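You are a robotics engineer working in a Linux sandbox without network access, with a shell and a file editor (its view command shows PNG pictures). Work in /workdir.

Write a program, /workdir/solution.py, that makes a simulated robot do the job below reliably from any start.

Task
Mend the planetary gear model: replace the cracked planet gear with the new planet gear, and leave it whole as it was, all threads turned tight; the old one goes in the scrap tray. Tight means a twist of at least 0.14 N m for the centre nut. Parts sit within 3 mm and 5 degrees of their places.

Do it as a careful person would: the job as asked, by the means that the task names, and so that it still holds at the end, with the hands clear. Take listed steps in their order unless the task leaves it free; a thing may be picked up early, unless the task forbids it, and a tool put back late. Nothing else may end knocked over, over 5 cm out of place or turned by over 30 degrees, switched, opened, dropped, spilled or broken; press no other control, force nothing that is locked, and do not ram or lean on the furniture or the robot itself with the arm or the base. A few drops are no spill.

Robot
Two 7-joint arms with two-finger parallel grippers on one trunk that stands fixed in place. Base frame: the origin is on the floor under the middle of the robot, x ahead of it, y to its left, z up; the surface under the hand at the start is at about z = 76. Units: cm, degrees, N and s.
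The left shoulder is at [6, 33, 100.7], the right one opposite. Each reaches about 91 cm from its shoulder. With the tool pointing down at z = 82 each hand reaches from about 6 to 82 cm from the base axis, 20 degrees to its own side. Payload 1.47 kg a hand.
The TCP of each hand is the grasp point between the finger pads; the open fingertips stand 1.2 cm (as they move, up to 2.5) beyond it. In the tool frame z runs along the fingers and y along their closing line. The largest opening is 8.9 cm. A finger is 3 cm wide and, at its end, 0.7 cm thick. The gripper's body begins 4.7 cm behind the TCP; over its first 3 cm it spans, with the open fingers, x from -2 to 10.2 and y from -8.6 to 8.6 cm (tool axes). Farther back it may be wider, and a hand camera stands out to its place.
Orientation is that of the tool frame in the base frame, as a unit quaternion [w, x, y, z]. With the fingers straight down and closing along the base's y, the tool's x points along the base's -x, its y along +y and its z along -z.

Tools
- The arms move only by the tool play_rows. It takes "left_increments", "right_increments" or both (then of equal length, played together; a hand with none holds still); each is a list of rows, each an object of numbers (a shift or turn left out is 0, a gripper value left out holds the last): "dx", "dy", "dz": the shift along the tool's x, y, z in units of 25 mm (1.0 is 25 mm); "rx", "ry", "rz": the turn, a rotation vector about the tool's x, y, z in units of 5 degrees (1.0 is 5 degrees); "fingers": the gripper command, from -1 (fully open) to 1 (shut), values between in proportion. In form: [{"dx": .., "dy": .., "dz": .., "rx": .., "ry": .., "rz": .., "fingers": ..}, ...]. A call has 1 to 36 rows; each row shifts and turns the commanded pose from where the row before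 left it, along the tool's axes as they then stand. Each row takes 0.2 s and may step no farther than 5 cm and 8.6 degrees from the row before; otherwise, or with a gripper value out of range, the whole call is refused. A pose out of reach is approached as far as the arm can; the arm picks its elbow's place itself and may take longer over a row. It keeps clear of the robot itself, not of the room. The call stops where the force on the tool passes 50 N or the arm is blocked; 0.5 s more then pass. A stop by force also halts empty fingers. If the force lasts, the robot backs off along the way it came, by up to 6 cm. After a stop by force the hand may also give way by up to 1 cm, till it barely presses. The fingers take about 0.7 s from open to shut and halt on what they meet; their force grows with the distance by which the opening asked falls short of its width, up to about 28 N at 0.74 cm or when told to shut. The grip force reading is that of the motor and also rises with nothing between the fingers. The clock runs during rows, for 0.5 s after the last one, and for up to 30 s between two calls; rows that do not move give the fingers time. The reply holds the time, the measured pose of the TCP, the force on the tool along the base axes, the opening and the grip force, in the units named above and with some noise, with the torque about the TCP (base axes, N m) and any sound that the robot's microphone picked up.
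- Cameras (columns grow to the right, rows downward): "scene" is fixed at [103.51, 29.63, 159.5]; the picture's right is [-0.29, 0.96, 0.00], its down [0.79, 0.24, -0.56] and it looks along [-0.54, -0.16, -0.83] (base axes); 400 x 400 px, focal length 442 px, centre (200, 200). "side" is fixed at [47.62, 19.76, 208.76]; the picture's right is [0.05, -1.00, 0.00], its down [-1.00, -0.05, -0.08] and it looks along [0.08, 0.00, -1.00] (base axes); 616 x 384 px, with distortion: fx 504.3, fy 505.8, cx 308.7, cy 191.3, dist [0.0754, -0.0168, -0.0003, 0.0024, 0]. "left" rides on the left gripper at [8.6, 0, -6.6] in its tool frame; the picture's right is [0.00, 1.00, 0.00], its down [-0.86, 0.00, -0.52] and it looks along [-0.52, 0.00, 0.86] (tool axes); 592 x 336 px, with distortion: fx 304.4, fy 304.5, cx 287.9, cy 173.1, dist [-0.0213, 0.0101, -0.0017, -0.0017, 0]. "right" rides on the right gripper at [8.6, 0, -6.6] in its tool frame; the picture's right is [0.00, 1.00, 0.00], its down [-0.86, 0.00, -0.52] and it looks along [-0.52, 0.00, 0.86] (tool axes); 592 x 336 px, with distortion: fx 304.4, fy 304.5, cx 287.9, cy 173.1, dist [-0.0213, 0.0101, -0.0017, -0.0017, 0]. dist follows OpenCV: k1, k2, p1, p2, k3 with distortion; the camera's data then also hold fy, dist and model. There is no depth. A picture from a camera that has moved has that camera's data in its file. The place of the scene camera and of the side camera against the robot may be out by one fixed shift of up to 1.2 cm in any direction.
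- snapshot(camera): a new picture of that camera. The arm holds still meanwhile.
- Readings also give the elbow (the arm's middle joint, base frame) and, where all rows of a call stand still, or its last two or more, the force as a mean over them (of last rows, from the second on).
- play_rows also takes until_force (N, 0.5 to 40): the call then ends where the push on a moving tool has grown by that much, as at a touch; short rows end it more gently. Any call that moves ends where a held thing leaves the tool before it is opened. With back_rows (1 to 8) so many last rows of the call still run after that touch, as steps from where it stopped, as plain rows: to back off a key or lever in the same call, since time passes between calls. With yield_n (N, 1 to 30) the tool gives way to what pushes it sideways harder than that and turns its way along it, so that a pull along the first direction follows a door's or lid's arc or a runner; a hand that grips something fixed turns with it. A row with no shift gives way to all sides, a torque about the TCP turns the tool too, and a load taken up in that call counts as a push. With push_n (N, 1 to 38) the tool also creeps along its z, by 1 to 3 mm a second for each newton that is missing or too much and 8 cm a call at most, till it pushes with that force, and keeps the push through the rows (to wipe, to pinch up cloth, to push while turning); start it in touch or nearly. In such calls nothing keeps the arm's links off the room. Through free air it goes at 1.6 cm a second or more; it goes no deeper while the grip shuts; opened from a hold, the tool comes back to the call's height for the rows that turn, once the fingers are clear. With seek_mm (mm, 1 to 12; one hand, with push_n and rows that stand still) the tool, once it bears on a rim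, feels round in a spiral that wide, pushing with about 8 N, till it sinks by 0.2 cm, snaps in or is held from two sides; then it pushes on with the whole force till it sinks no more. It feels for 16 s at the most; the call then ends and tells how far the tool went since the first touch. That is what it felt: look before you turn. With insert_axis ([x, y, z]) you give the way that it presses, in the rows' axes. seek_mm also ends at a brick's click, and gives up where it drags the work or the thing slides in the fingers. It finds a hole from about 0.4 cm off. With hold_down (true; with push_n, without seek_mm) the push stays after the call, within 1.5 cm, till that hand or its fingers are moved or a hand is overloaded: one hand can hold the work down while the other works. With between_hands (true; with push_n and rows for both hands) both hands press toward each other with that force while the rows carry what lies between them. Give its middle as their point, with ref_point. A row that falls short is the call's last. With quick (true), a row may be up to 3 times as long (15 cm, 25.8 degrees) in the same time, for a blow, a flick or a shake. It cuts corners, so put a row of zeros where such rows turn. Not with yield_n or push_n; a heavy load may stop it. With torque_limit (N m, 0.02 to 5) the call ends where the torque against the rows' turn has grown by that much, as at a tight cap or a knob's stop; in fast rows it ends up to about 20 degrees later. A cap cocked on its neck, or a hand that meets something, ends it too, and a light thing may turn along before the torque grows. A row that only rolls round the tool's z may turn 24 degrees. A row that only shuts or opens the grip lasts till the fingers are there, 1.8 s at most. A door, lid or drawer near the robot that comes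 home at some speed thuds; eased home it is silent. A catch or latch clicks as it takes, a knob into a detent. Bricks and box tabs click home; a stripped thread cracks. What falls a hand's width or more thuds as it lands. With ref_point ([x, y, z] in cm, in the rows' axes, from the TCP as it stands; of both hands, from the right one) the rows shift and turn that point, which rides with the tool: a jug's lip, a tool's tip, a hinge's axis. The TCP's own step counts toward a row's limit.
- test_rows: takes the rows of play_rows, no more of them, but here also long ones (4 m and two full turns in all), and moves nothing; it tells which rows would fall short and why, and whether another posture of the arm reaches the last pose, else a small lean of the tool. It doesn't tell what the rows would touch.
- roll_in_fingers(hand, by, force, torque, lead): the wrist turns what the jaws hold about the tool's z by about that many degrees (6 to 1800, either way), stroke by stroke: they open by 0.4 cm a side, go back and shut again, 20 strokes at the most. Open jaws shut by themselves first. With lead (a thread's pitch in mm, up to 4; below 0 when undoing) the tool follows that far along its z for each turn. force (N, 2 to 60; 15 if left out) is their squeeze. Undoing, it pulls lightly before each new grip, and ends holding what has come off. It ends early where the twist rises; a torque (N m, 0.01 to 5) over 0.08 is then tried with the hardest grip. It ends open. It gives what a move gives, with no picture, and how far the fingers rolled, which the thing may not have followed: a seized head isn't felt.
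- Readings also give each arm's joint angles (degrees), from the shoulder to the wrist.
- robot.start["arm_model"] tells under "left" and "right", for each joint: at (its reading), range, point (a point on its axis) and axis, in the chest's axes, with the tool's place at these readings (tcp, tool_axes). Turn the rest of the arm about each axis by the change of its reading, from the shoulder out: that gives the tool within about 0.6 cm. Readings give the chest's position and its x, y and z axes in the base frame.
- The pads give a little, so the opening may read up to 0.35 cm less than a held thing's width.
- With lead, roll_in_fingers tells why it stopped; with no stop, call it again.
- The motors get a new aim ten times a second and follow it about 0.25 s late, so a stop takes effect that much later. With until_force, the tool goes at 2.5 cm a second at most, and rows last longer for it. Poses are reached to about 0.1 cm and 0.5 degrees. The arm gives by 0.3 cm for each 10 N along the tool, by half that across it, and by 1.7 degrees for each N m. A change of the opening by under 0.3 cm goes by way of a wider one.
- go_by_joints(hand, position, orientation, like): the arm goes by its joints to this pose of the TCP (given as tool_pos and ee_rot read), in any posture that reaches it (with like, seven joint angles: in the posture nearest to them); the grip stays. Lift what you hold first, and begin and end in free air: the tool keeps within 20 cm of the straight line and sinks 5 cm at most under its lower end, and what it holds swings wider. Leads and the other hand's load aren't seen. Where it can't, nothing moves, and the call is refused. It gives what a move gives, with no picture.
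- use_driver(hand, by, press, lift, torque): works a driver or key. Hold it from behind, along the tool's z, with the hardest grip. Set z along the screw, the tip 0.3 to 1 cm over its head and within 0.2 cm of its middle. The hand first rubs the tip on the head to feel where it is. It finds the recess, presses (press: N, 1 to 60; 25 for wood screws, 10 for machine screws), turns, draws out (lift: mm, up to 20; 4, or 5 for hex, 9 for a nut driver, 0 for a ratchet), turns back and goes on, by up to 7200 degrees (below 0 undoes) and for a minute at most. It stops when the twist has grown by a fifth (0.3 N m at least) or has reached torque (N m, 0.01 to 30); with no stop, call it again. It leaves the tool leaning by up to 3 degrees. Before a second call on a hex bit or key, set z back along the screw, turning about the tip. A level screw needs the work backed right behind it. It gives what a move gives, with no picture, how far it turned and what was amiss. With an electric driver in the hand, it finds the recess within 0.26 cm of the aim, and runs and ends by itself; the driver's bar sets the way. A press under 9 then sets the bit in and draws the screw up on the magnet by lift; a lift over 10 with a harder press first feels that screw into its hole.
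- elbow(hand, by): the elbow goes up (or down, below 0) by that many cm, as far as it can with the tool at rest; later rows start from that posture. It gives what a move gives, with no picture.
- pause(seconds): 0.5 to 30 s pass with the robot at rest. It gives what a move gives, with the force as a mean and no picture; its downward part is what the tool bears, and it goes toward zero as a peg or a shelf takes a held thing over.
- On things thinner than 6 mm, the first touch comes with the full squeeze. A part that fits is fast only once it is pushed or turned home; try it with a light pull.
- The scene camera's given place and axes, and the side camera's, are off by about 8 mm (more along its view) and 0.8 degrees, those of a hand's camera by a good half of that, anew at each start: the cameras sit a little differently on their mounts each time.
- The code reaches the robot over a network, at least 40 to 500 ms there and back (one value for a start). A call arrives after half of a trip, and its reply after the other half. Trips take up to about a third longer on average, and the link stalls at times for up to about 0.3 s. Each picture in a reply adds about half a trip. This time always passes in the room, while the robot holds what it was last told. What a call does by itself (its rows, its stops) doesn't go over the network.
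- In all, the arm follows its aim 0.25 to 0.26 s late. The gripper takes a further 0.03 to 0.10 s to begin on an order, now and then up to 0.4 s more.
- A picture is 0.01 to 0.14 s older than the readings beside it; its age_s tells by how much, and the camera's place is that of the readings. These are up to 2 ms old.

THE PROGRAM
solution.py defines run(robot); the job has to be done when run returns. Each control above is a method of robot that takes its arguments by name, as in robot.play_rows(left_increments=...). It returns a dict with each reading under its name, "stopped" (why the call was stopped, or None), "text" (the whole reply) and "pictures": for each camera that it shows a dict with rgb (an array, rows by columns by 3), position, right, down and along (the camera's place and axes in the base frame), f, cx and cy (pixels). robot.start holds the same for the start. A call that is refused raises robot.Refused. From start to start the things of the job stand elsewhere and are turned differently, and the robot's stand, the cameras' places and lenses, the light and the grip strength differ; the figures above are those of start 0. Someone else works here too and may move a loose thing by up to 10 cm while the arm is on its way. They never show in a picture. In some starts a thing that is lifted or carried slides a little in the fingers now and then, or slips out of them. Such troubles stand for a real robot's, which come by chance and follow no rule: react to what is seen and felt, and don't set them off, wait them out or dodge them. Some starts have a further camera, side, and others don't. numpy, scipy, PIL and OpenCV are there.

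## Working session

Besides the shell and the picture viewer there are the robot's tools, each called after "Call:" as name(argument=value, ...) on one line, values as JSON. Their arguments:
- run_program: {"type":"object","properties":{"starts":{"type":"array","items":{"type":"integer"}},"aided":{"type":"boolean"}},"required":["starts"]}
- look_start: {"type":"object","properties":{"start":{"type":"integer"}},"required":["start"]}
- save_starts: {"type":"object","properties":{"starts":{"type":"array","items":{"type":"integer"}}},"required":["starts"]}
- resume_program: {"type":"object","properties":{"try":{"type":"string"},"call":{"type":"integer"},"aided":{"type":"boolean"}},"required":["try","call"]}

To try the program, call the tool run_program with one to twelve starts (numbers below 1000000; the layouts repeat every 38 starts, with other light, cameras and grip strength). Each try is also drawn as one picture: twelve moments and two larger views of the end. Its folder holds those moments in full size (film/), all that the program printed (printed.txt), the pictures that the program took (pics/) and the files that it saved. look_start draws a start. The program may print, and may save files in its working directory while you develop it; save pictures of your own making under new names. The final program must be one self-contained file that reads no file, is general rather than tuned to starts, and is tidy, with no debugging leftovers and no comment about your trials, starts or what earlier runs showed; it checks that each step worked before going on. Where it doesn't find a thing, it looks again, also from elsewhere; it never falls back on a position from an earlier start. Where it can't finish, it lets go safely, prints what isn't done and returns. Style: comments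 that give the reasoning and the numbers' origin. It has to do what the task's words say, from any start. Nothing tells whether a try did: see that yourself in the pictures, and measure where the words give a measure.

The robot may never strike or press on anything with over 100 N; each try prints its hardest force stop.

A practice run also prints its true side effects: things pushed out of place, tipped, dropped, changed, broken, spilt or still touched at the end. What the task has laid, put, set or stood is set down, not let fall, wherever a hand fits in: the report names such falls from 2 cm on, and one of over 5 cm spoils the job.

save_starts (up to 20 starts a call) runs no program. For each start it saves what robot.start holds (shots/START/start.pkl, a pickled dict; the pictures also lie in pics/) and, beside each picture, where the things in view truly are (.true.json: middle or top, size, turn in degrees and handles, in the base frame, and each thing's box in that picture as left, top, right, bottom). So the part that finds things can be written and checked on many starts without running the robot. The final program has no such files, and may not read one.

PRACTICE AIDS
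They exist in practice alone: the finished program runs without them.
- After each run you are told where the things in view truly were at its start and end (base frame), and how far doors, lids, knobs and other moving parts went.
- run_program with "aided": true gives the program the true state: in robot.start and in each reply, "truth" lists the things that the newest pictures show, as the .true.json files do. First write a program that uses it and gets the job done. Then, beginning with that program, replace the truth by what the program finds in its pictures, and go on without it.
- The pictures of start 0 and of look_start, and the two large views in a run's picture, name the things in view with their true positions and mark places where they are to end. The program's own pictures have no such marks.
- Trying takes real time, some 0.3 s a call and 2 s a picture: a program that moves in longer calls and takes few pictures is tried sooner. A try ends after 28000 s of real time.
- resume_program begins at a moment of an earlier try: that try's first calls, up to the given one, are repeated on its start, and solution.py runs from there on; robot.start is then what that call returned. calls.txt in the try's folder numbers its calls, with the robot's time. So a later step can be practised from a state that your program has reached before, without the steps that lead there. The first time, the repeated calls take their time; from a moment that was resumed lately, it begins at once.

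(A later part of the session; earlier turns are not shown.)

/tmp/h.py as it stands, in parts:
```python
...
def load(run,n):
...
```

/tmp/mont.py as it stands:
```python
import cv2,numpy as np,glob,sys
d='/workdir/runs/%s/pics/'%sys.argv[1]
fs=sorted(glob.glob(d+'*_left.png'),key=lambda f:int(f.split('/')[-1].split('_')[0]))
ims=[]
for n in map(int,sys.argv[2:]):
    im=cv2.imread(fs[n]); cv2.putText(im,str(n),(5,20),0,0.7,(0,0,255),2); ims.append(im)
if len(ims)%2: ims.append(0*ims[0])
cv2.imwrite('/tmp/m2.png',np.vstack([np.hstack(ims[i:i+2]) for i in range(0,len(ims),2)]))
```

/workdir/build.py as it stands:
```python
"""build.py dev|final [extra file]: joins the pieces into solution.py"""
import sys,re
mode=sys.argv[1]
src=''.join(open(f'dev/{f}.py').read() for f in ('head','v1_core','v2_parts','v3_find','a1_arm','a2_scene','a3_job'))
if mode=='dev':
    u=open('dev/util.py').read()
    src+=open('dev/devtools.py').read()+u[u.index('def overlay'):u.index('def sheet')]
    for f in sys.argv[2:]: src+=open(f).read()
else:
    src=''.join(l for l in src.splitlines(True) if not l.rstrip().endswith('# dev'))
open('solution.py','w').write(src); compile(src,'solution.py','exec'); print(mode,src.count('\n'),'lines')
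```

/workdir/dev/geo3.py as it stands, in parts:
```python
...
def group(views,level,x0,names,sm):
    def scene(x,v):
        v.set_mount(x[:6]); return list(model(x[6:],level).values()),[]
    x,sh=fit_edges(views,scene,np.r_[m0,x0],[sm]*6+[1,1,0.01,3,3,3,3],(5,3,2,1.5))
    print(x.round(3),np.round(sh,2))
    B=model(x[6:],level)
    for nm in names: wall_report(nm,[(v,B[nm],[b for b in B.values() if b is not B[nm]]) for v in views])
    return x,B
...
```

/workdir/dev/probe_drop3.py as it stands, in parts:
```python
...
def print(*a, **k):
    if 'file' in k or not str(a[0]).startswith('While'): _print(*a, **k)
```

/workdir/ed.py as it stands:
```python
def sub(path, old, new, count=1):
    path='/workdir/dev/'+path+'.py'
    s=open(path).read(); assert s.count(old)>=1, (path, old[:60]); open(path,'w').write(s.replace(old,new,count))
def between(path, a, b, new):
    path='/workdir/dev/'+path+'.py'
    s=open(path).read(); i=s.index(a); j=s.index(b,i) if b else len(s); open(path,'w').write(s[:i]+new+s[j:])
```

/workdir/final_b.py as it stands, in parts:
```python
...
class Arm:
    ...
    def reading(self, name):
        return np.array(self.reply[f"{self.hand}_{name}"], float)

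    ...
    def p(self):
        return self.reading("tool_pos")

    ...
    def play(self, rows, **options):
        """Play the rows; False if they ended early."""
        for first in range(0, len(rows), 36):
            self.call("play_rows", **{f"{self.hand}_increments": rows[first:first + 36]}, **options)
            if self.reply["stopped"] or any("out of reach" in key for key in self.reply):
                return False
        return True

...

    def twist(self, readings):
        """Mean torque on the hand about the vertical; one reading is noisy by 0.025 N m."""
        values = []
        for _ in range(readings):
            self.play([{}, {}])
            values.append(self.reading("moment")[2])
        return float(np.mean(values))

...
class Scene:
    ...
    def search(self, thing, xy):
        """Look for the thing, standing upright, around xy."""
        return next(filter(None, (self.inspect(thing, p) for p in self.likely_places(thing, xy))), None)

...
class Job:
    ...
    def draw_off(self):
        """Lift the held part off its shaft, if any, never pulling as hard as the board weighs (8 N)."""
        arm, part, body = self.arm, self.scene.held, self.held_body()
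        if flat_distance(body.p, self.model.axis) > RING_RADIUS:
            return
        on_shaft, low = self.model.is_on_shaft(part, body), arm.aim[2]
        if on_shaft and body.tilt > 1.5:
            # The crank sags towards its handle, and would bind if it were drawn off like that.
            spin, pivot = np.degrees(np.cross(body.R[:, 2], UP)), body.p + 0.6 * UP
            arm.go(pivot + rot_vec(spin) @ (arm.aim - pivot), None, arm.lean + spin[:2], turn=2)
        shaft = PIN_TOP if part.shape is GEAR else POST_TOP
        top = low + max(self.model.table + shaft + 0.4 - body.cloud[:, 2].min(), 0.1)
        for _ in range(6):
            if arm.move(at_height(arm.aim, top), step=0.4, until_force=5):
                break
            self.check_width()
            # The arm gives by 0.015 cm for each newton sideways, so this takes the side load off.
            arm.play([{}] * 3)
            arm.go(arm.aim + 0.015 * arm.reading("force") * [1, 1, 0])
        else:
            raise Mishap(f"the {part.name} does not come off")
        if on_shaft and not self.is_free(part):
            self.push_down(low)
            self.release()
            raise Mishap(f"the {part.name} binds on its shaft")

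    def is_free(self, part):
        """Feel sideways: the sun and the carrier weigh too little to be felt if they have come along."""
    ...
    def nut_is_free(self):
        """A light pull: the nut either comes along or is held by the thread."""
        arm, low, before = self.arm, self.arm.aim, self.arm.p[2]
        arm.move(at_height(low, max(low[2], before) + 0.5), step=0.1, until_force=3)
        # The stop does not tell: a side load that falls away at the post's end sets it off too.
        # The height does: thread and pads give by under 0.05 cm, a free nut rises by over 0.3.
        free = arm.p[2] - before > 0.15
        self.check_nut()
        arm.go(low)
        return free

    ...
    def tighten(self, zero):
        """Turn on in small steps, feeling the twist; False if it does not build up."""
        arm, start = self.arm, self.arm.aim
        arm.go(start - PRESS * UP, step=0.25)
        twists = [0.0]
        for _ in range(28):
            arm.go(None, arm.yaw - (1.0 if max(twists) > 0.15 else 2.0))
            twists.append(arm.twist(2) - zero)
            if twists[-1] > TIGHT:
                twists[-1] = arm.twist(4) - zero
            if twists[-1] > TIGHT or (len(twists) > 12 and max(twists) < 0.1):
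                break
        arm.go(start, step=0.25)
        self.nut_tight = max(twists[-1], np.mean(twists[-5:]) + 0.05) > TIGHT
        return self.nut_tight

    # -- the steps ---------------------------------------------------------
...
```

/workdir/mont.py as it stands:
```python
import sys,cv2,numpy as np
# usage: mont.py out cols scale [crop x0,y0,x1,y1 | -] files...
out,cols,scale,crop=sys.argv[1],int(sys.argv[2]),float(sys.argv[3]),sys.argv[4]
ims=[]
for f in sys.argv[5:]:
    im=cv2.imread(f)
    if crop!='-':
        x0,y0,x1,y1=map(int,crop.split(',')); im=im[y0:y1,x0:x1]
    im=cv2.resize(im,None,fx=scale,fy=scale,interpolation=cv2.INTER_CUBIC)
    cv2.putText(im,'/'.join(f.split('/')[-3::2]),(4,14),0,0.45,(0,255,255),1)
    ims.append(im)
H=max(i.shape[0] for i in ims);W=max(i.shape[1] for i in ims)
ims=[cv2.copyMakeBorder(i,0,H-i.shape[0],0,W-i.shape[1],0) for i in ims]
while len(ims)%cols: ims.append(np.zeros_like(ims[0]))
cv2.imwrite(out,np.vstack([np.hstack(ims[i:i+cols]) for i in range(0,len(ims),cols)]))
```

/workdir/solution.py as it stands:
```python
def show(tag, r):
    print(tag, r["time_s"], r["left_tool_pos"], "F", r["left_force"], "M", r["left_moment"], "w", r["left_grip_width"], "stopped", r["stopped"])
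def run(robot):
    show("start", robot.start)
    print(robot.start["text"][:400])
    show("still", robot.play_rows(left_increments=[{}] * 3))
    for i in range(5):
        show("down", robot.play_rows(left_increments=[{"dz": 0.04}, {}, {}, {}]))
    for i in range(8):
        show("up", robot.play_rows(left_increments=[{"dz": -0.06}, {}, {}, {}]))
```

```bash
cd /workdir && python - <<'E'
from ed import *
sub('a1_arm','''    def twist(self, readings):''','''    def bears_model(self):
        """Whether the model hangs on the hand: that takes 5 to 8 N, and a part weighs under 0.3."""
        self.play([{}] * 3)
        return self.reading("force")[2] < -3

    def twist(self, readings):''')
sub('a3_job','''        # The stop does not tell: a side load that falls away at the post's end sets it off too.
        # The height does: thread and pads give by under 0.05 cm, a free nut rises by over 0.3.
        free = arm.p[2] - before > 0.15
''','''        # The stop goes by a change of force, so it does not tell. Height and load do: thread and
        # pads give by under 0.05 cm unless the model lifts, and a free nut rises by over 0.3.
        free = arm.p[2] - before > 0.15 and not arm.bears_model()
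''')
sub('a3_job','''        if on_shaft and not self.is_free(part):''','''        if on_shaft and (arm.bears_model() or not self.is_free(part)):''')
E
python build.py final; awk 'length>108' solution.py | wc -l; diff final_b.py solution.py
python - <<'E'
import re,glob,numpy as np
v=[]
for f in glob.glob('/workdir/runs/04[04]_*/log.txt'):
    for l in open(f):
        if l.startswith('grip '):
            m=re.search(r'F \[([^\]]*)\]',l)
            if m: v.append([float(x) for x in m.group(1).split()])
v=np.array(v); print(len(v), v.mean(0), v.std(0), np.percentile(v[:,2],[0,1,5,50,95]))
E
python - <<'E'
import glob,json
fs=sorted(glob.glob('/workdir/runs/045_start402/pics/*_left.json'))
for i,f in list(enumerate(fs))[18:46]:
    j=json.load(open(f)); print(i,f.split('/')[-1][:3],[round(v,1) for v in j['position']],end='; ')
E
```

```text
final 2062 lines
0
918a919,923
>     def bears_model(self):
>         """Whether the model hangs on the hand: that takes 5 to 8 N, and a part weighs under 0.3."""
>         self.play([{}] * 3)
>         return self.reading("force")[2] < -3
> 
1593c1598
<         if on_shaft and not self.is_free(part):
---
>         if on_shaft and (arm.bears_model() or not self.is_free(part)):
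1842,1844c1847,1849
<         # The stop does not tell: a side load that falls away at the post's end sets it off too.
<         # The height does: thread and pads give by under 0.05 cm, a free nut rises by over 0.3.
<         free = arm.p[2] - before > 0.15
---
>         # The stop goes by a change of force, so it does not tell. Height and load do: thread and
>         # pads give by under 0.05 cm unless the model lifts, and a free nut rises by over 0.3.
>         free = arm.p[2] - before > 0.15 and not arm.bears_model()
260 [-0.03423077  0.03884615  0.13538462] [0.52953298 0.5503064  0.65490593] [-1.5   -1.3   -0.805  0.1    1.205]
18 198 [63.1, 16.9, 118.6]; 19 200 [75.2, 13.5, 97.7]; 20 213 [75.1, 13.9, 93.1]; 21 222 [60.0, 24.5, 97.7]; 22 228 [62.8, 17.0, 118.6]; 23 231 [75.1, 13.5, 97.7]; 24 238 [74.3, 11.8, 91.8]; 25 251 [63.2, 17.3, 118.6]; 26 253 [75.0, 13.5, 97.2]; 27 264 [74.5, 12.3, 93.6]; 28 279 [54.5, 17.8, 118.7]; 29 282 [58.1, 14.0, 97.4]; 30 285 [63.0, 17.3, 118.8]; 31 287 [74.9, 13.8, 97.7]; 32 300 [75.4, 14.7, 90.0]; 33 308 [68.8, -1.5, 97.2]; 34 311 [72.9, 39.0, 97.2]; 35 314 [61.5, 27.9, 118.4]; 36 316 [75.1, 11.9, 97.3]; 37 329 [66.8, 4.0, 89.3]; 38 333 [64.1, 30.0, 90.3]; 39 340 [64.4, 30.2, 97.6]; 40 342 [66.7, 7.5, 97.5]; 41 345 [64.3, 8.1, 118.6]; 42 347 [75.9, -6.2, 98.6]; 43 360 [76.5, -6.3, 86.9]; 44 363 [67.1, 4.5, 93.9]; 45 379 [67.4, 4.1, 97.6]; 
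```

```bash
cd /workdir && python /tmp/mont.py 045_start402 24 26 27 29 31 32; awk '$2>295 && $2<400' runs/045_start402/calls.txt | awk '{printf "%s:%s%s ", $1,$2, ($4=="snapshot"?"(S)":"")}'
```

```text
156:295.3 157:296.5 158:298.8 159:300.2 160:300.6(S) 161:302.3 162:307.8 163:308.2(S) 164:311.4 165:311.8(S) 166:313.6 167:315.0 168:316.5 169:318.4 170:319.6 171:320.9 172:322.1 173:323.4 174:324.7 175:325.9 176:327.2 177:327.6(S) 178:330.0 179:332.5 180:343.2 181:346.1 182:347.3 183:349.6 184:351.0 185:351.4(S) 186:353.1 187:355.2 188:356.8 189:358.3 190:360.7 191:361.1(S) 192:364.4 193:364.8(S) 194:368.4 195:369.9 196:371.2 197:374.3 198:375.5 199:376.8 200:377.1(S) 201:380.5 202:382.1 203:383.4 204:386.0 205:387.4 206:388.7 207:390.0 208:391.4 209:392.7 210:394.1 211:396.8 212:397.1(S) 
```

View /tmp/m2.png

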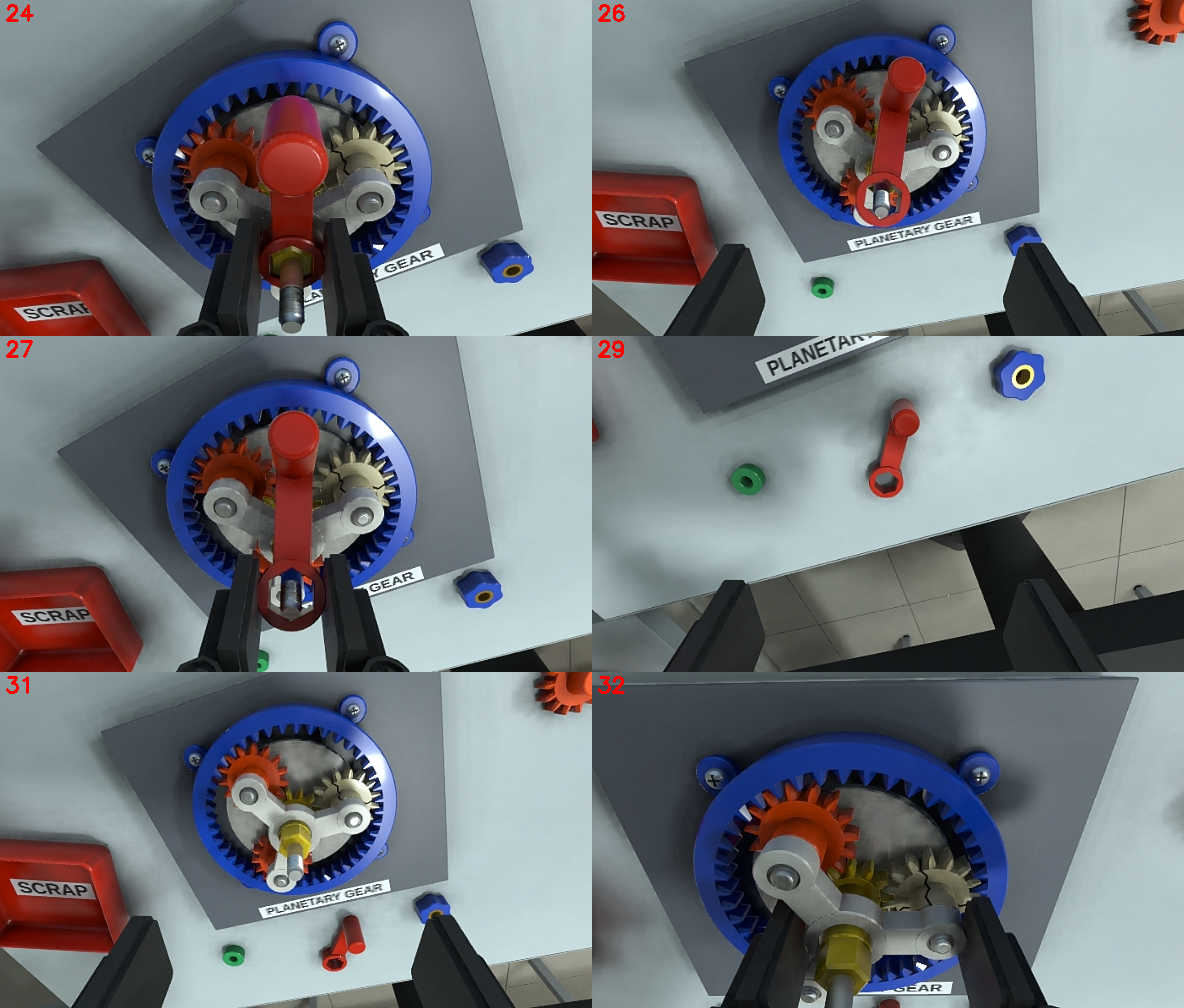

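```bash
cd /workdir && python - <<'E'
from ed import *
sub('a3_job','''        return self.nut_tight
''','''        if self.nut_tight:
            print(f"The nut is tight, at a twist of {twists[-1]:.2f} N m.")
        return self.nut_tight
''')
E
python build.py final; awk 'length>108' solution.py | wc -l; diff final_b.py solution.py | tail -5; python -c "import solution;print('ok')"; cp solution.py final_c.py; cp -r dev dev_bak9
```

```text
final 2064 lines
0
>         # pads give by under 0.05 cm unless the model lifts, and a free nut rises by over 0.3.
>         free = arm.p[2] - before > 0.15 and not arm.bears_model()
1921a1927,1928
>         if self.nut_tight:
>             print(f"The nut is tight, at a twist of {twists[-1]:.2f} N m.")
ok
```

Call:
run_program(starts=[407,412,413,414,415,416,417,418,419,420,421,422], aided=false)

```text
start 407: the program ran to its end; ended at 1072 s after 692 calls; force stops 0; side effects: none; picture: runs/047_start407/film.png
truly, at the start (base frame, cm): planet carrier middle [56.8, 16.0, 80.3], turned -90.0 degrees; sun gear middle [56.8, 16.0, 81.3], turned -90.0 degrees; planet gear middle [65.3, 1.2, 77.2], turned 140.0 degrees; planet gear middle [59.7, 17.7, 80.0], turned -42.0 degrees; planet gear middle [53.9, 17.7, 80.1], turned 174.0 degrees; three-armed spider middle [56.8, 15.1, 81.7], turned -90.0 degrees; sun crank middle [58.8, 14.8, 84.2], turned -30.0 degrees; crank collar middle [56.8, 16.0, 84.3], turned -90.0 degrees; centre nut middle [56.8, 16.0, 85.6], turned -90.0 degrees; cracked planet gear middle [56.8, 12.6, 80.0], turned 102.0 degrees; scrap tray top [73.5, 27.8, 76.4], turned -100.0 degrees; dust cloth middle [46.2, -30.2, 76.1]; planetary gear board middle [56.0, 16.0,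 81.0], turned -90.0 degrees
truly, at the end (base frame, cm): planet carrier middle [56.8, 16.0, 80.3], turned -89.0 degrees; sun gear middle [56.9, 16.0, 81.3], turned -89.0 degrees; planet gear middle [56.9, 12.6, 80.0], turned 79.0 degrees; planet gear middle [59.8, 17.7, 80.0], turned -41.0 degrees; planet gear middle [53.9, 17.6, 80.1], turned 175.0 degrees; three-armed spider middle [56.8, 15.1, 81.7], turned -89.0 degrees; sun crank middle [58.9, 14.8, 84.2], turned -29.0 degrees; centre nut middle [56.9, 16.0, 85.6], turned -153.0 degrees; cracked planet gear middle [73.7, 27.8, 77.5], turned 103.0 degrees; scrap tray top [73.5, 27.8, 76.4], turned -100.0 degrees; scrap tray middle [73.5, 27.8, 77.5], turned -100.0 degrees; planetary gear board middle [56.1, 16.0, 81.0], turned -89.0 degrees; dust cloth middle [46.2, -30.2, 76.1]; cam model middle [93.8, -2.0, 91.0], turned -90.0 degrees
truly, parts that move: cam crank turns from 0 (shut) to 360 (open) degrees: -0 at the start, -0 to -0 on the way, -0 at the end; cam follower slides from -40 (shut) to 12 (open) mm: -0.6 at the start, -0.6 to -0.6 on the way, -0.6 at the end
While taking the crank collar off: the model has been moved; trying again.
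The nut is tight, at a twist of 0.26 N m.
The gear model is mended.

start 412: the program ran to its end; ended at 1041 s after 630 calls; force stops 0; side effects: none; picture: runs/047_start412/film.png
truly, at the start (base frame, cm): planet carrier middle [56.8, 26.0, 80.3], turned -90.0 degrees; sun gear middle [56.8, 26.0, 81.3], turned -90.0 degrees; planet gear middle [50.3, 6.6, 77.2], turned 170.0 degrees; planet gear middle [59.7, 27.7, 80.0], turned -42.0 degrees; planet gear middle [53.9, 27.7, 80.1], turned 174.0 degrees; three-armed spider middle [56.8, 25.1, 81.7], turned -90.0 degrees; sun crank middle [58.8, 24.8, 84.2], turned -30.0 degrees; crank collar middle [56.8, 26.0, 84.3], turned -90.0 degrees; centre nut middle [56.8, 26.0, 85.6], turned -90.0 degrees; cracked planet gear middle [56.8, 22.6, 80.0], turned 102.0 degrees; scrap tray top [66.8, 49.4, 76.4], turned -118.0 degrees; dust cloth middle [46.2, -20.2, 76.1]; planetary gear board middle [56.0, 26.0, 81.0], turned -90.0 degrees; scrap tray middle [66.8, 49.4, 77.5], turned -118.0 degrees
truly, at the end (base frame, cm): planet carrier middle [56.7, 26.0, 80.3], turned -91.0 degrees; sun gear middle [56.8, 26.0, 81.3], turned -90.0 degrees; planet gear middle [56.7, 22.7, 80.0], turned 102.0 degrees; planet gear middle [59.7, 27.7, 80.0], turned -43.0 degrees; planet gear middle [53.8, 27.8, 80.1], turned 174.0 degrees; three-armed spider middle [56.7, 25.2, 81.7], turned -91.0 degrees; sun crank middle [58.8, 24.8, 84.2], turned -30.0 degrees; crank collar middle [56.8, 26.0, 84.3], turned -91.0 degrees; centre nut middle [56.7, 26.0, 85.6], turned -90.0 degrees; cracked planet gear middle [67.0, 49.3, 77.5], turned 103.0 degrees; scrap tray top [66.8, 49.4, 76.4], turned -118.0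 degrees; scrap tray middle [66.8, 49.4, 77.5], turned -118.0 degrees; planetary gear board middle [55.9, 26.0, 81.0], turned -90.0 degrees; dust cloth middle [46.2, -20.2, 76.1]
While putting the spider on: the left hand was stopped; trying again.
The nut is tight, at a twist of 0.24 N m.
The gear model is mended.

start 413: the program ran to its end; ended at 1144 s after 613 calls; force stops 0; side effects: none; picture: runs/047_start413/film.png
truly, at the start (base frame, cm): planet carrier middle [56.8, 16.0, 80.3], turned -90.0 degrees; sun gear middle [56.8, 16.0, 81.3], turned -90.0 degrees; planet gear middle [61.2, -8.2, 77.2], turned 124.0 degrees; planet gear middle [59.7, 17.7, 80.0], turned -42.0 degrees; planet gear middle [53.9, 17.7, 80.1], turned 174.0 degrees; three-armed spider middle [56.8, 15.2, 81.7], turned -90.0 degrees; sun crank middle [58.8, 14.8, 84.2], turned -30.0 degrees; crank collar middle [56.8, 16.0, 84.3], turned -90.0 degrees; centre nut middle [56.8, 16.0, 85.6], turned -90.0 degrees; cracked planet gear middle [56.8, 12.6, 80.0], turned 102.0 degrees; scrap tray top [67.0, 34.2, 76.4], turned -86.0 degrees; planetary gear board middle [56.0, 16.0, 81.0], turned -90.0 degrees; dust cloth middle [46.2, -30.1, 76.1]
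truly, at the end (base frame, cm): planet carrier middle [56.8, 16.0, 80.3], turned -91.0 degrees; sun gear middle [56.8, 16.0, 81.3], turned -91.0 degrees; planet gear middle [56.8, 12.6, 80.0], turned 54.0 degrees; planet gear middle [59.8, 17.6, 80.0], turned -43.0 degrees; planet gear middle [53.9, 17.7, 80.1], turned 174.0 degrees; three-armed spider middle [56.8, 15.2, 81.7], turned -91.0 degrees; sun crank middle [58.9, 14.8, 84.2], turned -31.0 degrees; crank collar middle [56.8, 16.0, 84.3], turned -88.0 degrees; centre nut middle [56.8, 16.0, 85.6], turned -142.0 degrees; cracked planet gear middle [67.2, 34.2, 77.5], turned 105.0 degrees; scrap tray top [67.0, 34.2, 76.4], turned -86.0 degrees; scrap tray middle [67.0, 34.2, 77.5], turned -86.0 degrees; planetary gear board middle [56.0, 16.0, 81.0], turned -91.0 degrees; dust cloth middle [46.2, -30.1, 76.1]
The nut is tight, at a twist of 0.25 N m.
The gear model is mended.

start 414: the program ran to its end; ended at 1021 s after 677 calls; force stops 0; side effects: none; picture: runs/047_start414/film.png
truly, at the start (base frame, cm): planet carrier middle [56.8, 16.0, 80.3], turned -90.0 degrees; sun gear middle [56.8, 16.0, 81.3], turned -90.0 degrees; planet gear middle [53.6, -11.7, 77.2], turned 117.0 degrees; planet gear middle [59.7, 17.7, 80.0], turned -42.0 degrees; planet gear middle [53.9, 17.7, 80.1], turned 174.0 degrees; three-armed spider middle [56.8, 15.2, 81.7], turned -90.0 degrees; sun crank middle [58.8, 14.8, 84.2], turned -30.0 degrees; crank collar middle [56.8, 16.0, 84.3], turned -90.0 degrees; centre nut middle [56.8, 16.0, 85.6], turned -90.0 degrees; cracked planet gear middle [56.8, 12.6, 80.0], turned 102.0 degrees; scrap tray top [64.3, 36.5, 76.4], turned -106.0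 degrees; dust cloth middle [46.2, -30.1, 76.1]; planetary gear board middle [56.0, 16.0, 81.0], turned -90.0 degrees
truly, at the end (base frame, cm): planet carrier middle [56.7, 16.0, 80.3], turned -92.0 degrees; sun gear middle [56.7, 16.0, 81.3], turned -93.0 degrees; planet gear middle [56.7, 12.6, 80.0], turned 54.0 degrees; planet gear middle [59.7, 17.6, 80.0], turned -43.0 degrees; planet gear middle [53.8, 17.8, 80.1], turned 174.0 degrees; three-armed spider middle [56.7, 15.2, 81.7], turned -92.0 degrees; sun crank middle [58.7, 14.7, 84.2], turned -33.0 degrees; centre nut middle [56.7, 16.0, 85.6], turned -84.0 degrees; cracked planet gear middle [64.1, 36.6, 77.5], turned 104.0 degrees; scrap tray top [64.3, 36.5, 76.4], turned -106.0 degrees; scrap tray middle [64.3, 36.5, 77.5], turned -106.0 degrees; planetary gear board middle [55.9, 16.0, 81.0], turned -91.0 degrees; dust cloth middle [46.2, -30.1, 76.1]
truly, parts that move: cam crank turns from 0 (shut) to 360 (open) degrees: -0 at the start, -0 to -0 on the way, -0 at the end; cam follower slides from -40 (shut) to 12 (open) mm: -0.6 at the start, -0.6 to -0.6 on the way, -0.6 at the end
The nut is tight, at a twist of 0.25 N m.
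The gear model is mended.

start 415: the program ran to its end; ended at 1060 s after 651 calls; force stops 0; side effects: none; picture: runs/047_start415/film.png
truly, at the start (base frame, cm): planet carrier middle [61.8, 16.0, 80.3], turned -90.0 degrees; sun gear middle [61.8, 16.0, 81.3], turned -90.0 degrees; planet gear middle [62.7, -4.0, 77.2], turned -107.0 degrees; planet gear middle [64.7, 17.7, 80.0], turned -42.0 degrees; planet gear middle [58.9, 17.7, 80.1], turned 174.0 degrees; three-armed spider middle [61.8, 15.2, 81.7], turned -90.0 degrees; sun crank middle [63.8, 14.8, 84.2], turned -30.0 degrees; crank collar middle [61.8, 16.0, 84.3], turned -90.0 degrees; centre nut middle [61.8, 16.0, 85.6], turned -90.0 degrees; cracked planet gear middle [61.8, 12.6, 80.0], turned 102.0 degrees; scrap tray top [72.8, 37.8, 76.4], turned -75.0 degrees; planetary gear board middle [61.0, 16.0, 81.0], turned -90.0 degrees
truly, at the end (base frame, cm): planet carrier middle [61.8, 16.0, 80.3], turned -90.0 degrees; sun gear middle [61.9, 16.0, 81.3], turned -91.0 degrees; planet gear middle [61.8, 12.6, 80.0], turned -162.0 degrees; planet gear middle [64.8, 17.7, 80.0], turned -42.0 degrees; planet gear middle [58.9, 17.7, 80.1], turned 174.0 degrees; three-armed spider middle [61.8, 15.1, 81.7], turned -90.0 degrees; sun crank middle [63.9, 14.8, 84.2], turned -31.0 degrees; centre nut middle [61.9, 16.0, 85.6], turned -155.0 degrees; cracked planet gear middle [73.0, 37.9, 77.5], turned 103.0 degrees; scrap tray top [72.8, 37.8, 76.4], turned -75.0 degrees; scrap tray middle [72.8, 37.8, 77.5], turned -75.0 degrees; planetary gear board middle [61.1, 16.0, 81.0], turned -90.0 degrees; dust cloth middle [51.2, -30.1, 76.1]
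truly, parts that move: cam crank turns from 0 (shut) to 360 (open) degrees: -0 at the start, -0 to -0 on the way, -0 at the end; cam follower slides from -40 (shut) to 12 (open) mm: -0.6 at the start, -0.6 to -0.6 on the way, -0.6 at the end
The nut is tight, at a twist of 0.31 N m.
The gear model is mended.

start 416: the program ran to its end; ended at 1134 s after 616 calls; force stops 0; side effects: none; picture: runs/047_start416/film.png
truly, at the start (base frame, cm): planet carrier middle [61.8, 21.0, 80.3], turned -90.0 degrees; sun gear middle [61.8, 21.0, 81.3], turned -90.0 degrees; planet gear middle [57.9, -3.7, 77.2], turned -180.0 degrees; planet gear middle [64.7, 22.7, 80.0], turned -42.0 degrees; planet gear middle [58.9, 22.7, 80.1], turned 174.0 degrees; three-armed spider middle [61.8, 20.1, 81.7], turned -90.0 degrees; sun crank middle [63.8, 19.8, 84.2], turned -30.0 degrees; crank collar middle [61.8, 21.0, 84.3], turned -90.0 degrees; centre nut middle [61.8, 21.0, 85.6], turned -90.0 degrees; cracked planet gear middle [61.8, 17.6, 80.0], turned 102.0 degrees; scrap tray top [66.1, 42.1, 76.4], turned -55.0 degrees; scrap tray middle [66.1, 42.1, 77.5], turned -55.0 degrees; dust cloth middle [51.2, -25.2, 76.1]; planetary gear board middle [61.0, 21.0, 81.0], turned -90.0 degrees
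truly, at the end (base frame, cm): planet carrier middle [61.9, 21.0, 80.3], turned -91.0 degrees; sun gear middle [61.9, 21.0, 81.3], turned -91.0 degrees; planet gear middle [61.9, 17.6, 80.1], turned 101.0 degrees; planet gear middle [64.9, 22.6, 80.0], turned -43.0 degrees; planet gear middle [59.0, 22.7, 80.1], turned 173.0 degrees; three-armed spider middle [61.9, 20.1, 81.7], turned -91.0 degrees; sun crank middle [64.0, 19.8, 84.2], turned -31.0 degrees; centre nut middle [61.9, 21.0, 85.6], turned -155.0 degrees; cracked planet gear middle [66.3, 42.2, 77.5], turned 101.0 degrees; scrap tray top [66.1, 42.1, 76.4], turned -55.0 degrees; scrap tray middle [66.1, 42.1, 77.5], turned -55.0 degrees; planetary gear board middle [61.1, 21.0, 81.0], turned -91.0 degrees; dust cloth middle [51.2, -25.2, 76.1]
truly, parts that move: cam crank turns from 0 (shut) to 360 (open) degrees: -0 at the start, -0 to -0 on the way, -0 at the end; cam follower slides from -40 (shut) to 12 (open) mm: -0.6 at the start, -0.6 to -0.6 on the way, -0.6 at the end
The nut is tight, at a twist of 0.24 N m.
The gear model is mended.

start 417: the program ran to its end; ended at 1137 s after 649 calls; force stops 0; side effects: none; picture: runs/047_start417/film.png
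truly, at the start (base frame, cm): planet carrier middle [56.8, 26.0, 80.3], turned -90.0 degrees; sun gear middle [56.8, 26.0, 81.3], turned -90.0 degrees; planet gear middle [41.9, 12.4, 77.2], turned -172.0 degrees; planet gear middle [59.7, 27.7, 80.0], turned -42.0 degrees; planet gear middle [53.9, 27.7, 80.1], turned 174.0 degrees; three-armed spider middle [56.8, 25.2, 81.7], turned -90.0 degrees; sun crank middle [58.8, 24.8, 84.2], turned -30.0 degrees; crank collar middle [56.8, 26.0, 84.3], turned -90.0 degrees; centre nut middle [56.8, 26.0, 85.6], turned -90.0 degrees; cracked planet gear middle [56.8, 22.6, 80.0], turned 102.0 degrees; scrap tray top [65.5, 45.5, 76.4], turned -122.0 degrees; dust cloth middle [46.2, -20.1, 76.1]; planetary gear board middle [56.0, 26.0, 81.0], turned -90.0 degrees
truly, at the end (base frame, cm): planet carrier middle [56.8, 26.0, 80.3], turned -91.0 degrees; sun gear middle [56.8, 26.0, 81.3], turned -91.0 degrees; planet gear middle [56.8, 22.7, 80.0], turned 126.0 degrees; planet gear middle [59.8, 27.7, 80.0], turned -42.0 degrees; planet gear middle [53.9, 27.7, 80.1], turned 174.0 degrees; three-armed spider middle [56.8, 25.2, 81.7], turned -90.0 degrees; sun crank middle [58.9, 24.8, 84.2], turned -31.0 degrees; crank collar middle [56.8, 26.0, 84.3], turned -82.0 degrees; centre nut middle [56.8, 26.0, 85.6], turned -35.0 degrees; cracked planet gear middle [65.6, 45.4, 77.5], turned 103.0 degrees; scrap tray top [65.5, 45.5, 76.4], turned -122.0 degrees; scrap tray middle [65.5, 45.5, 77.5], turned -122.0 degrees; planetary gear board middle [56.0, 26.0, 81.0], turned -90.0 degrees; dust cloth middle [46.2, -20.1, 76.1]
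While putting the spider on: the fingers missed the spider; trying again.
The nut is tight, at a twist of 0.25 N m.
The gear model is mended.

start 418: the program ran to its end; ended at 966 s after 641 calls; force stops 0; side effects: none; picture: runs/047_start418/film.png
truly, at the start (base frame, cm): planet carrier middle [61.8, 16.0, 80.3], turned -90.0 degrees; sun gear middle [61.8, 16.0, 81.3], turned -90.0 degrees; planet gear middle [60.1, -5.0, 77.2], turned 108.0 degrees; planet gear middle [64.7, 17.7, 80.0], turned -42.0 degrees; planet gear middle [58.9, 17.7, 80.1], turned 174.0 degrees; three-armed spider middle [61.8, 15.2, 81.7], turned -90.0 degrees; sun crank middle [63.8, 14.8, 84.2], turned -30.0 degrees; centre nut middle [61.8, 16.0, 85.6], turned -90.0 degrees; cracked planet gear middle [61.8, 12.6, 80.0], turned 102.0 degrees; scrap tray top [75.2, 37.6, 76.4], turned -65.0 degrees; planetary gear board middle [61.0, 16.0, 81.0], turned -90.0 degrees; scrap tray middle [75.2, 37.6, 77.5], turned -65.0 degrees; dust cloth middle [51.2, -30.1, 76.1]
truly, at the end (base frame, cm): planet carrier middle [62.0, 16.0, 80.3], turned -90.0 degrees; sun gear middle [62.0, 16.0, 81.3], turned -88.0 degrees; planet gear middle [62.0, 12.6, 80.0], turned 53.0 degrees; planet gear middle [64.9, 17.7, 80.0], turned -43.0 degrees; planet gear middle [59.0, 17.7, 80.1], turned 173.0 degrees; three-armed spider middle [62.0, 15.1, 81.7], turned -90.0 degrees; sun crank middle [64.1, 14.9, 84.2], turned -28.0 degrees; crank collar middle [62.0, 16.0, 84.3], turned -85.0 degrees; centre nut middle [62.0, 16.0, 85.6], turned -146.0 degrees; cracked planet gear middle [75.4, 37.6, 77.5], turned 103.0 degrees; scrap tray top [75.2, 37.6, 76.4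], turned -65.0 degrees; scrap tray middle [75.2, 37.6, 77.5], turned -65.0 degrees; planetary gear board middle [61.2, 16.0, 81.0], turned -91.0 degrees; dust cloth middle [51.2, -30.1, 76.1]
The nut is tight, at a twist of 0.33 N m.
The gear model is mended.

start 419: the program ran to its end; ended at 1147 s after 731 calls; force stops 0; side effects: none; picture: runs/047_start419/film.png
truly, at the start (base frame, cm): planet carrier middle [71.8, 16.0, 80.3], turned -90.0 degrees; sun gear middle [71.8, 16.0, 81.3], turned -90.0 degrees; planet gear middle [70.8, -12.3, 77.2], turned 156.0 degrees; planet gear middle [74.7, 17.7, 80.0], turned -42.0 degrees; planet gear middle [68.9, 17.7, 80.1], turned 174.0 degrees; three-armed spider middle [71.8, 15.1, 81.7], turned -90.0 degrees; sun crank middle [73.8, 14.8, 84.2], turned -30.0 degrees; crank collar middle [71.8, 16.0, 84.3], turned -90.0 degrees; centre nut middle [71.8, 16.0, 85.6], turned -90.0 degrees; cracked planet gear middle [71.8, 12.6, 80.0], turned 102.0 degrees; scrap tray top [74.6, 37.0, 76.4], turned -90.0 degrees
truly, at the end (base frame, cm): planet carrier middle [71.8, 16.0, 80.3], turned -91.0 degrees; sun gear middle [71.8, 16.0, 81.3], turned -91.0 degrees; planet gear middle [71.8, 12.6, 80.0], turned 6.0 degrees; planet gear middle [74.8, 17.6, 80.0], turned -42.0 degrees; planet gear middle [68.9, 17.7, 80.1], turned 174.0 degrees; three-armed spider middle [71.8, 15.1, 81.7], turned -91.0 degrees; sun crank middle [73.8, 14.7, 84.2], turned -31.0 degrees; centre nut middle [71.8, 16.0, 85.6], turned -86.0 degrees; cracked planet gear middle [74.8, 37.0, 77.5], turned 103.0 degrees; scrap tray top [74.6, 37.0, 76.4], turned -90.0 degrees; scrap tray middle [74.6, 37.0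, 77.5], turned -90.0 degrees; planetary gear board middle [71.0, 16.0, 81.0], turned -91.0 degrees; dust cloth middle [61.2, -30.2, 76.1]
truly, parts that move: cam crank turns from 0 (shut) to 360 (open) degrees: -0 at the start, -0 to -0 on the way, -0 at the end
While putting the new planet gear on: the new planet gear needs another grip; trying again.
While putting the new planet gear on: the new planet gear has slid in the fingers; trying again.
While putting the spider on: the fingers missed the spider; trying again.
While putting the spider on: the spider has slid in the fingers; trying again.
The nut is tight, at a twist of 0.25 N m.
The gear model is mended.

start 420: the program ran to its end; ended at 937 s after 617 calls; force stops 0; side effects: none; picture: runs/047_start420/film.png
truly, at the start (base frame, cm): planet carrier middle [61.8, 26.0, 80.3], turned -90.0 degrees; sun gear middle [61.8, 26.0, 81.3], turned -90.0 degrees; planet gear middle [70.6, 10.5, 77.2], turned -146.0 degrees; planet gear middle [64.7, 27.7, 80.0], turned -42.0 degrees; planet gear middle [58.9, 27.7, 80.1], turned 174.0 degrees; three-armed spider middle [61.8, 25.1, 81.7], turned -90.0 degrees; sun crank middle [63.8, 24.8, 84.2], turned -30.0 degrees; crank collar middle [61.8, 26.0, 84.3], turned -90.0 degrees; centre nut middle [61.8, 26.0, 85.6], turned -90.0 degrees; cracked planet gear middle [61.8, 22.6, 80.0], turned 102.0 degrees; scrap tray top [77.4, 38.7, 76.4], turned -83.0 degrees; planetary gear board middle [61.0, 26.0, 81.0], turned -90.0 degrees; dust cloth middle [51.2, -20.2, 76.1]
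truly, at the end (base frame, cm): planet carrier middle [61.9, 26.0, 80.3], turned -91.0 degrees; sun gear middle [61.9, 26.0, 81.3], turned -89.0 degrees; planet gear middle [61.8, 22.6, 80.0], turned 148.0 degrees; planet gear middle [64.8, 27.6, 80.0], turned -44.0 degrees; planet gear middle [59.0, 27.7, 80.1], turned 172.0 degrees; three-armed spider middle [61.8, 25.1, 81.7], turned -91.0 degrees; sun crank middle [63.9, 24.8, 84.2], turned -29.0 degrees; crank collar middle [61.9, 26.0, 84.3], turned -89.0 degrees; centre nut middle [61.9, 26.0, 85.6], turned -29.0 degrees; cracked planet gear middle [76.3, 38.6, 77.5], turned 43.0 degrees; scrap tray top [77.4, 38.7, 76.4], turned -83.0 degrees; scrap tray middle [77.4, 38.7, 77.5], turned -83.0 degrees; planetary gear board middle [61.1, 26.0, 81.0], turned -91.0 degrees; dust cloth middle [51.2, -20.2, 76.1]; cam model middle [98.8, 8.0, 91.0], turned -90.0 degrees
The nut is tight, at a twist of 0.23 N m.
The gear model is mended.

start 421: the program ran to its end; ended at 1361 s after 768 calls; force stops 0; side effects: none; picture: runs/047_start421/film.png
truly, at the start (base frame, cm): planet carrier middle [66.8, 21.0, 80.3], turned -90.0 degrees; sun gear middle [66.8, 21.0, 81.3], turned -90.0 degrees; planet gear middle [75.8, -3.7, 77.2], turned -51.0 degrees; planet gear middle [69.7, 22.7, 80.0], turned -42.0 degrees; planet gear middle [63.9, 22.7, 80.1], turned 174.0 degrees; three-armed spider middle [66.8, 20.1, 81.7], turned -90.0 degrees; sun crank middle [68.8, 19.8, 84.2], turned -30.0 degrees; crank collar middle [66.8, 21.0, 84.3], turned -90.0 degrees; centre nut middle [66.8, 21.0, 85.6], turned -90.0 degrees; cracked planet gear middle [66.8, 17.6, 80.0], turned 102.0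 degrees; scrap tray top [74.0, 44.5, 76.4], turned -64.0 degrees; dust cloth middle [56.2, -25.2, 76.1]
truly, at the end (base frame, cm): planet carrier middle [66.9, 21.0, 80.3], turned -91.0 degrees; sun gear middle [66.9, 21.0, 81.3], turned -90.0 degrees; planet gear middle [66.8, 17.6, 80.0], turned -139.0 degrees; planet gear middle [69.9, 22.6, 80.0], turned -44.0 degrees; planet gear middle [64.0, 22.7, 80.1], turned 172.0 degrees; three-armed spider middle [66.9, 20.1, 81.7], turned -91.0 degrees; sun crank middle [68.9, 19.8, 84.2], turned -30.0 degrees; crank collar middle [66.9, 21.0, 84.3], turned -93.0 degrees; centre nut middle [66.9, 21.0, 85.6], turned -90.0 degrees; cracked planet gear middle [74.5, 44.6, 77.5], turned 103.0 degrees; scrap tray top [74.0, 44.5, 76.4], turned -64.0 degrees; scrap tray middle [74.0, 44.5, 77.5], turned -64.0 degrees; planetary gear board middle [66.1, 21.0, 81.0], turned -91.0 degrees; dust cloth middle [56.2, -25.2, 76.1]
truly, parts that move: cam crank turns from 0 (shut) to 360 (open) degrees: -0 at the start, -0 to -0 on the way, -0 at the end; cam follower slides from -40 (shut) to 12 (open) mm: -0.6 at the start, -0.6 to -0.6 on the way, -0.6 at the end
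While putting the new planet gear on: the new planet gear needs another grip; trying again.
While putting the new planet gear on: the fingers missed the new planet gear; trying again.
While putting the sun crank on: the part has left the fingers; trying again.
While putting the sun crank on: the part has left the fingers; trying again.
The nut is tight, at a twist of 0.29 N m.
The gear model is mended.

start 422: the program ran to its end; ended at 1024 s after 636 calls; force stops 0; side effects: none; picture: runs/047_start422/film.png
truly, at the start (base frame, cm): planet carrier middle [66.8, 21.0, 80.3], turned -90.0 degrees; sun gear middle [66.8, 21.0, 81.3], turned -90.0 degrees; planet gear middle [55.9, 2.6, 77.2], turned -27.0 degrees; planet gear middle [69.7, 22.7, 80.0], turned -42.0 degrees; planet gear middle [63.9, 22.7, 80.1], turned 174.0 degrees; three-armed spider middle [66.8, 20.1, 81.7], turned -90.0 degrees; sun crank middle [68.8, 19.8, 84.2], turned -30.0 degrees; crank collar middle [66.8, 21.0, 84.3], turned -90.0 degrees; centre nut middle [66.8, 21.0, 85.6], turned -90.0 degrees; cracked planet gear middle [66.8, 17.6, 80.0], turned 102.0 degrees; scrap tray top [66.9, 44.0, 76.4], turned -120.0 degrees; dust cloth middle [56.2, -25.2, 76.1]; scrap tray middle [66.9, 44.0, 77.5], turned -120.0 degrees; planetary gear board middle [66.0, 21.0, 81.0], turned -90.0 degrees
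truly, at the end (base frame, cm): planet carrier middle [66.9, 21.0, 80.3], turned -91.0 degrees; sun gear middle [66.9, 21.0, 81.3], turned -92.0 degrees; planet gear middle [66.8, 17.6, 80.0], turned -91.0 degrees; planet gear middle [69.8, 22.6, 80.0], turned -43.0 degrees; planet gear middle [64.0, 22.8, 80.1], turned 173.0 degrees; three-armed spider middle [66.8, 20.2, 81.7], turned -91.0 degrees; sun crank middle [68.9, 19.8, 84.2], turned -32.0 degrees; crank collar middle [66.8, 21.0, 84.3], turned -96.0 degrees; centre nut middle [66.8, 21.0, 85.6], turned -83.0 degrees; cracked planet gear middle [66.9, 44.0, 77.5], turned 103.0 degrees; scrap tray top [66.9, 44.0, 76.4], turned -120.0 degrees; scrap tray middle [66.9, 44.0, 77.5], turned -120.0 degrees; planetary gear board middle [66.0, 21.0, 81.0], turned -91.0 degrees; dust cloth middle [56.2, -25.2, 76.1]
truly, parts that move: cam follower slides from -40 (shut) to 12 (open) mm: -0.6 at the start, -0.6 to -0.6 on the way, -0.6 at the end; cam crank turns from 0 (shut) to 360 (open) degrees: -0 at the start, -0 to -0 on the way, -0 at the end
The nut is tight, at a twist of 0.23 N m.
The gear model is mended.
```

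```bash
cd /workdir && cat > /tmp/endpics.py <<'E'
import cv2,numpy as np,glob,json,sys
pre=sys.argv[1]; ims=[]
for d in sorted(glob.glob(f'/workdir/runs/{pre}_start*')):
    fs=sorted(glob.glob(d+'/pics/*_left.png'),key=lambda f:int(f.split('/')[-1].split('_')[0]))
    best=None
    for f in fs[::-1][:8]:
        im=cv2.imread(f); b,g,r=np.moveaxis(im.astype(int),2,0)
        m=(b>r+50)&(b>g+40)
        if m[:,170:420].sum()>7000: best=im; break
    if best is None: best=cv2.imread(fs[-1])
    c=best[20:280,150:430].copy(); c=cv2.resize(c,None,fx=1.15,fy=1.15); cv2.putText(c,d.split('start')[-1],(5,20),0,0.7,(0,0,255),2); ims.append(c)
while len(ims)%4: ims.append(0*ims[0])
cv2.imwrite('/tmp/ends.png',np.vstack([np.hstack(ims[i:i+4]) for i in range(0,len(ims),4)]))
E
python /tmp/endpics.py 047; grep -n -B14 -A6 "the model has been moved" solution.py; python - <<'E'
import glob,json
for run,a,b in (('047_start407',14,28),('047_start412',44,62)):
    fs=sorted(glob.glob(f'/workdir/runs/{run}/pics/*_left.json'))
    for i,f in list(enumerate(fs))[a:b]:
        j=json.load(open(f)); print(i,f.split('/')[-1][:3],[round(v,1) for v in j['position']],end='; ')
    print()
E
```

```text
1104-            def state(x):
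1105-                return start + x[:8] + x[8] * Model.TRAIN
1106-            start = model.state
1107-            x, shares = fit_edges([view], lambda x, _: (model.bodies(state(x)), hiding), np.zeros(9),
1108-                                  [0.3, 0.3, 0.001, 2, 0.2, 1, 1, 4, 2])
1109-            model.state = state(x)
1110-            return shares[0], max(shares[2:4])
1111-
1112-        before = model.state.copy()
1113-        ring, planets = refit()
1114-        if ring < 0.5:
1115-            model.state = before
1116-            found = self.locate(RING)
1117-            model.state[[0, 1, 3]] = [*found.p[:2], found.yaw]
1118:            raise Mishap("the model has been moved")
1119-        if planets < 0.4:
1120-            states = [model.state + angle * Model.TRAIN for angle in np.arange(-45, 45.1, 0.5)]
1121-            model.state = max(states, key=lambda state: edge_score(view, model.bodies(state)[2:], hiding))
1122-            refit()
1123-        self.loose[RING] = model.frame(model.state)[0]
1124-
14 048 [52.9, 17.3, 118.5]; 15 051 [65.2, 13.2, 97.5]; 16 186 [50.1, 21.4, 94.9]; 17 201 [37.0, 31.2, 97.5]; 18 208 [53.3, 17.4, 118.8]; 19 210 [65.0, 13.6, 97.8]; 20 212 [65.0, 13.6, 97.8]; 21 218 [52.9, 17.8, 118.3]; 22 220 [64.8, 13.8, 97.7]; 23 233 [65.0, 14.2, 93.0]; 24 244 [77.8, 5.8, 97.6]; 25 247 [52.9, 17.2, 118.6]; 26 249 [64.7, 13.8, 97.5]; 27 262 [64.1, 12.0, 91.7]; 
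44 336 [54.7, 18.2, 118.5]; 45 339 [68.3, 5.7, 97.7]; 46 348 [65.6, 25.8, 97.6]; 47 351 [54.6, 17.9, 118.6]; 48 353 [68.3, 5.5, 97.4]; 49 362 [64.4, -0.0, 84.8]; 50 365 [65.5, 24.3, 93.2]; 51 382 [65.4, 25.8, 97.6]; 52 384 [65.4, 25.8, 97.6]; 53 387 [44.3, 27.1, 118.5]; 54 389 [48.4, 25.9, 97.5]; 55 402 [47.5, 23.0, 85.3]; 56 405 [63.9, 21.3, 96.0]; 57 424 [64.4, 21.9, 97.5]; 58 427 [59.8, 23.2, 118.6]; 59 429 [78.9, 17.6, 97.5]; 60 439 [78.8, 16.8, 85.3]; 61 443 [65.1, 23.7, 95.8]; 
```

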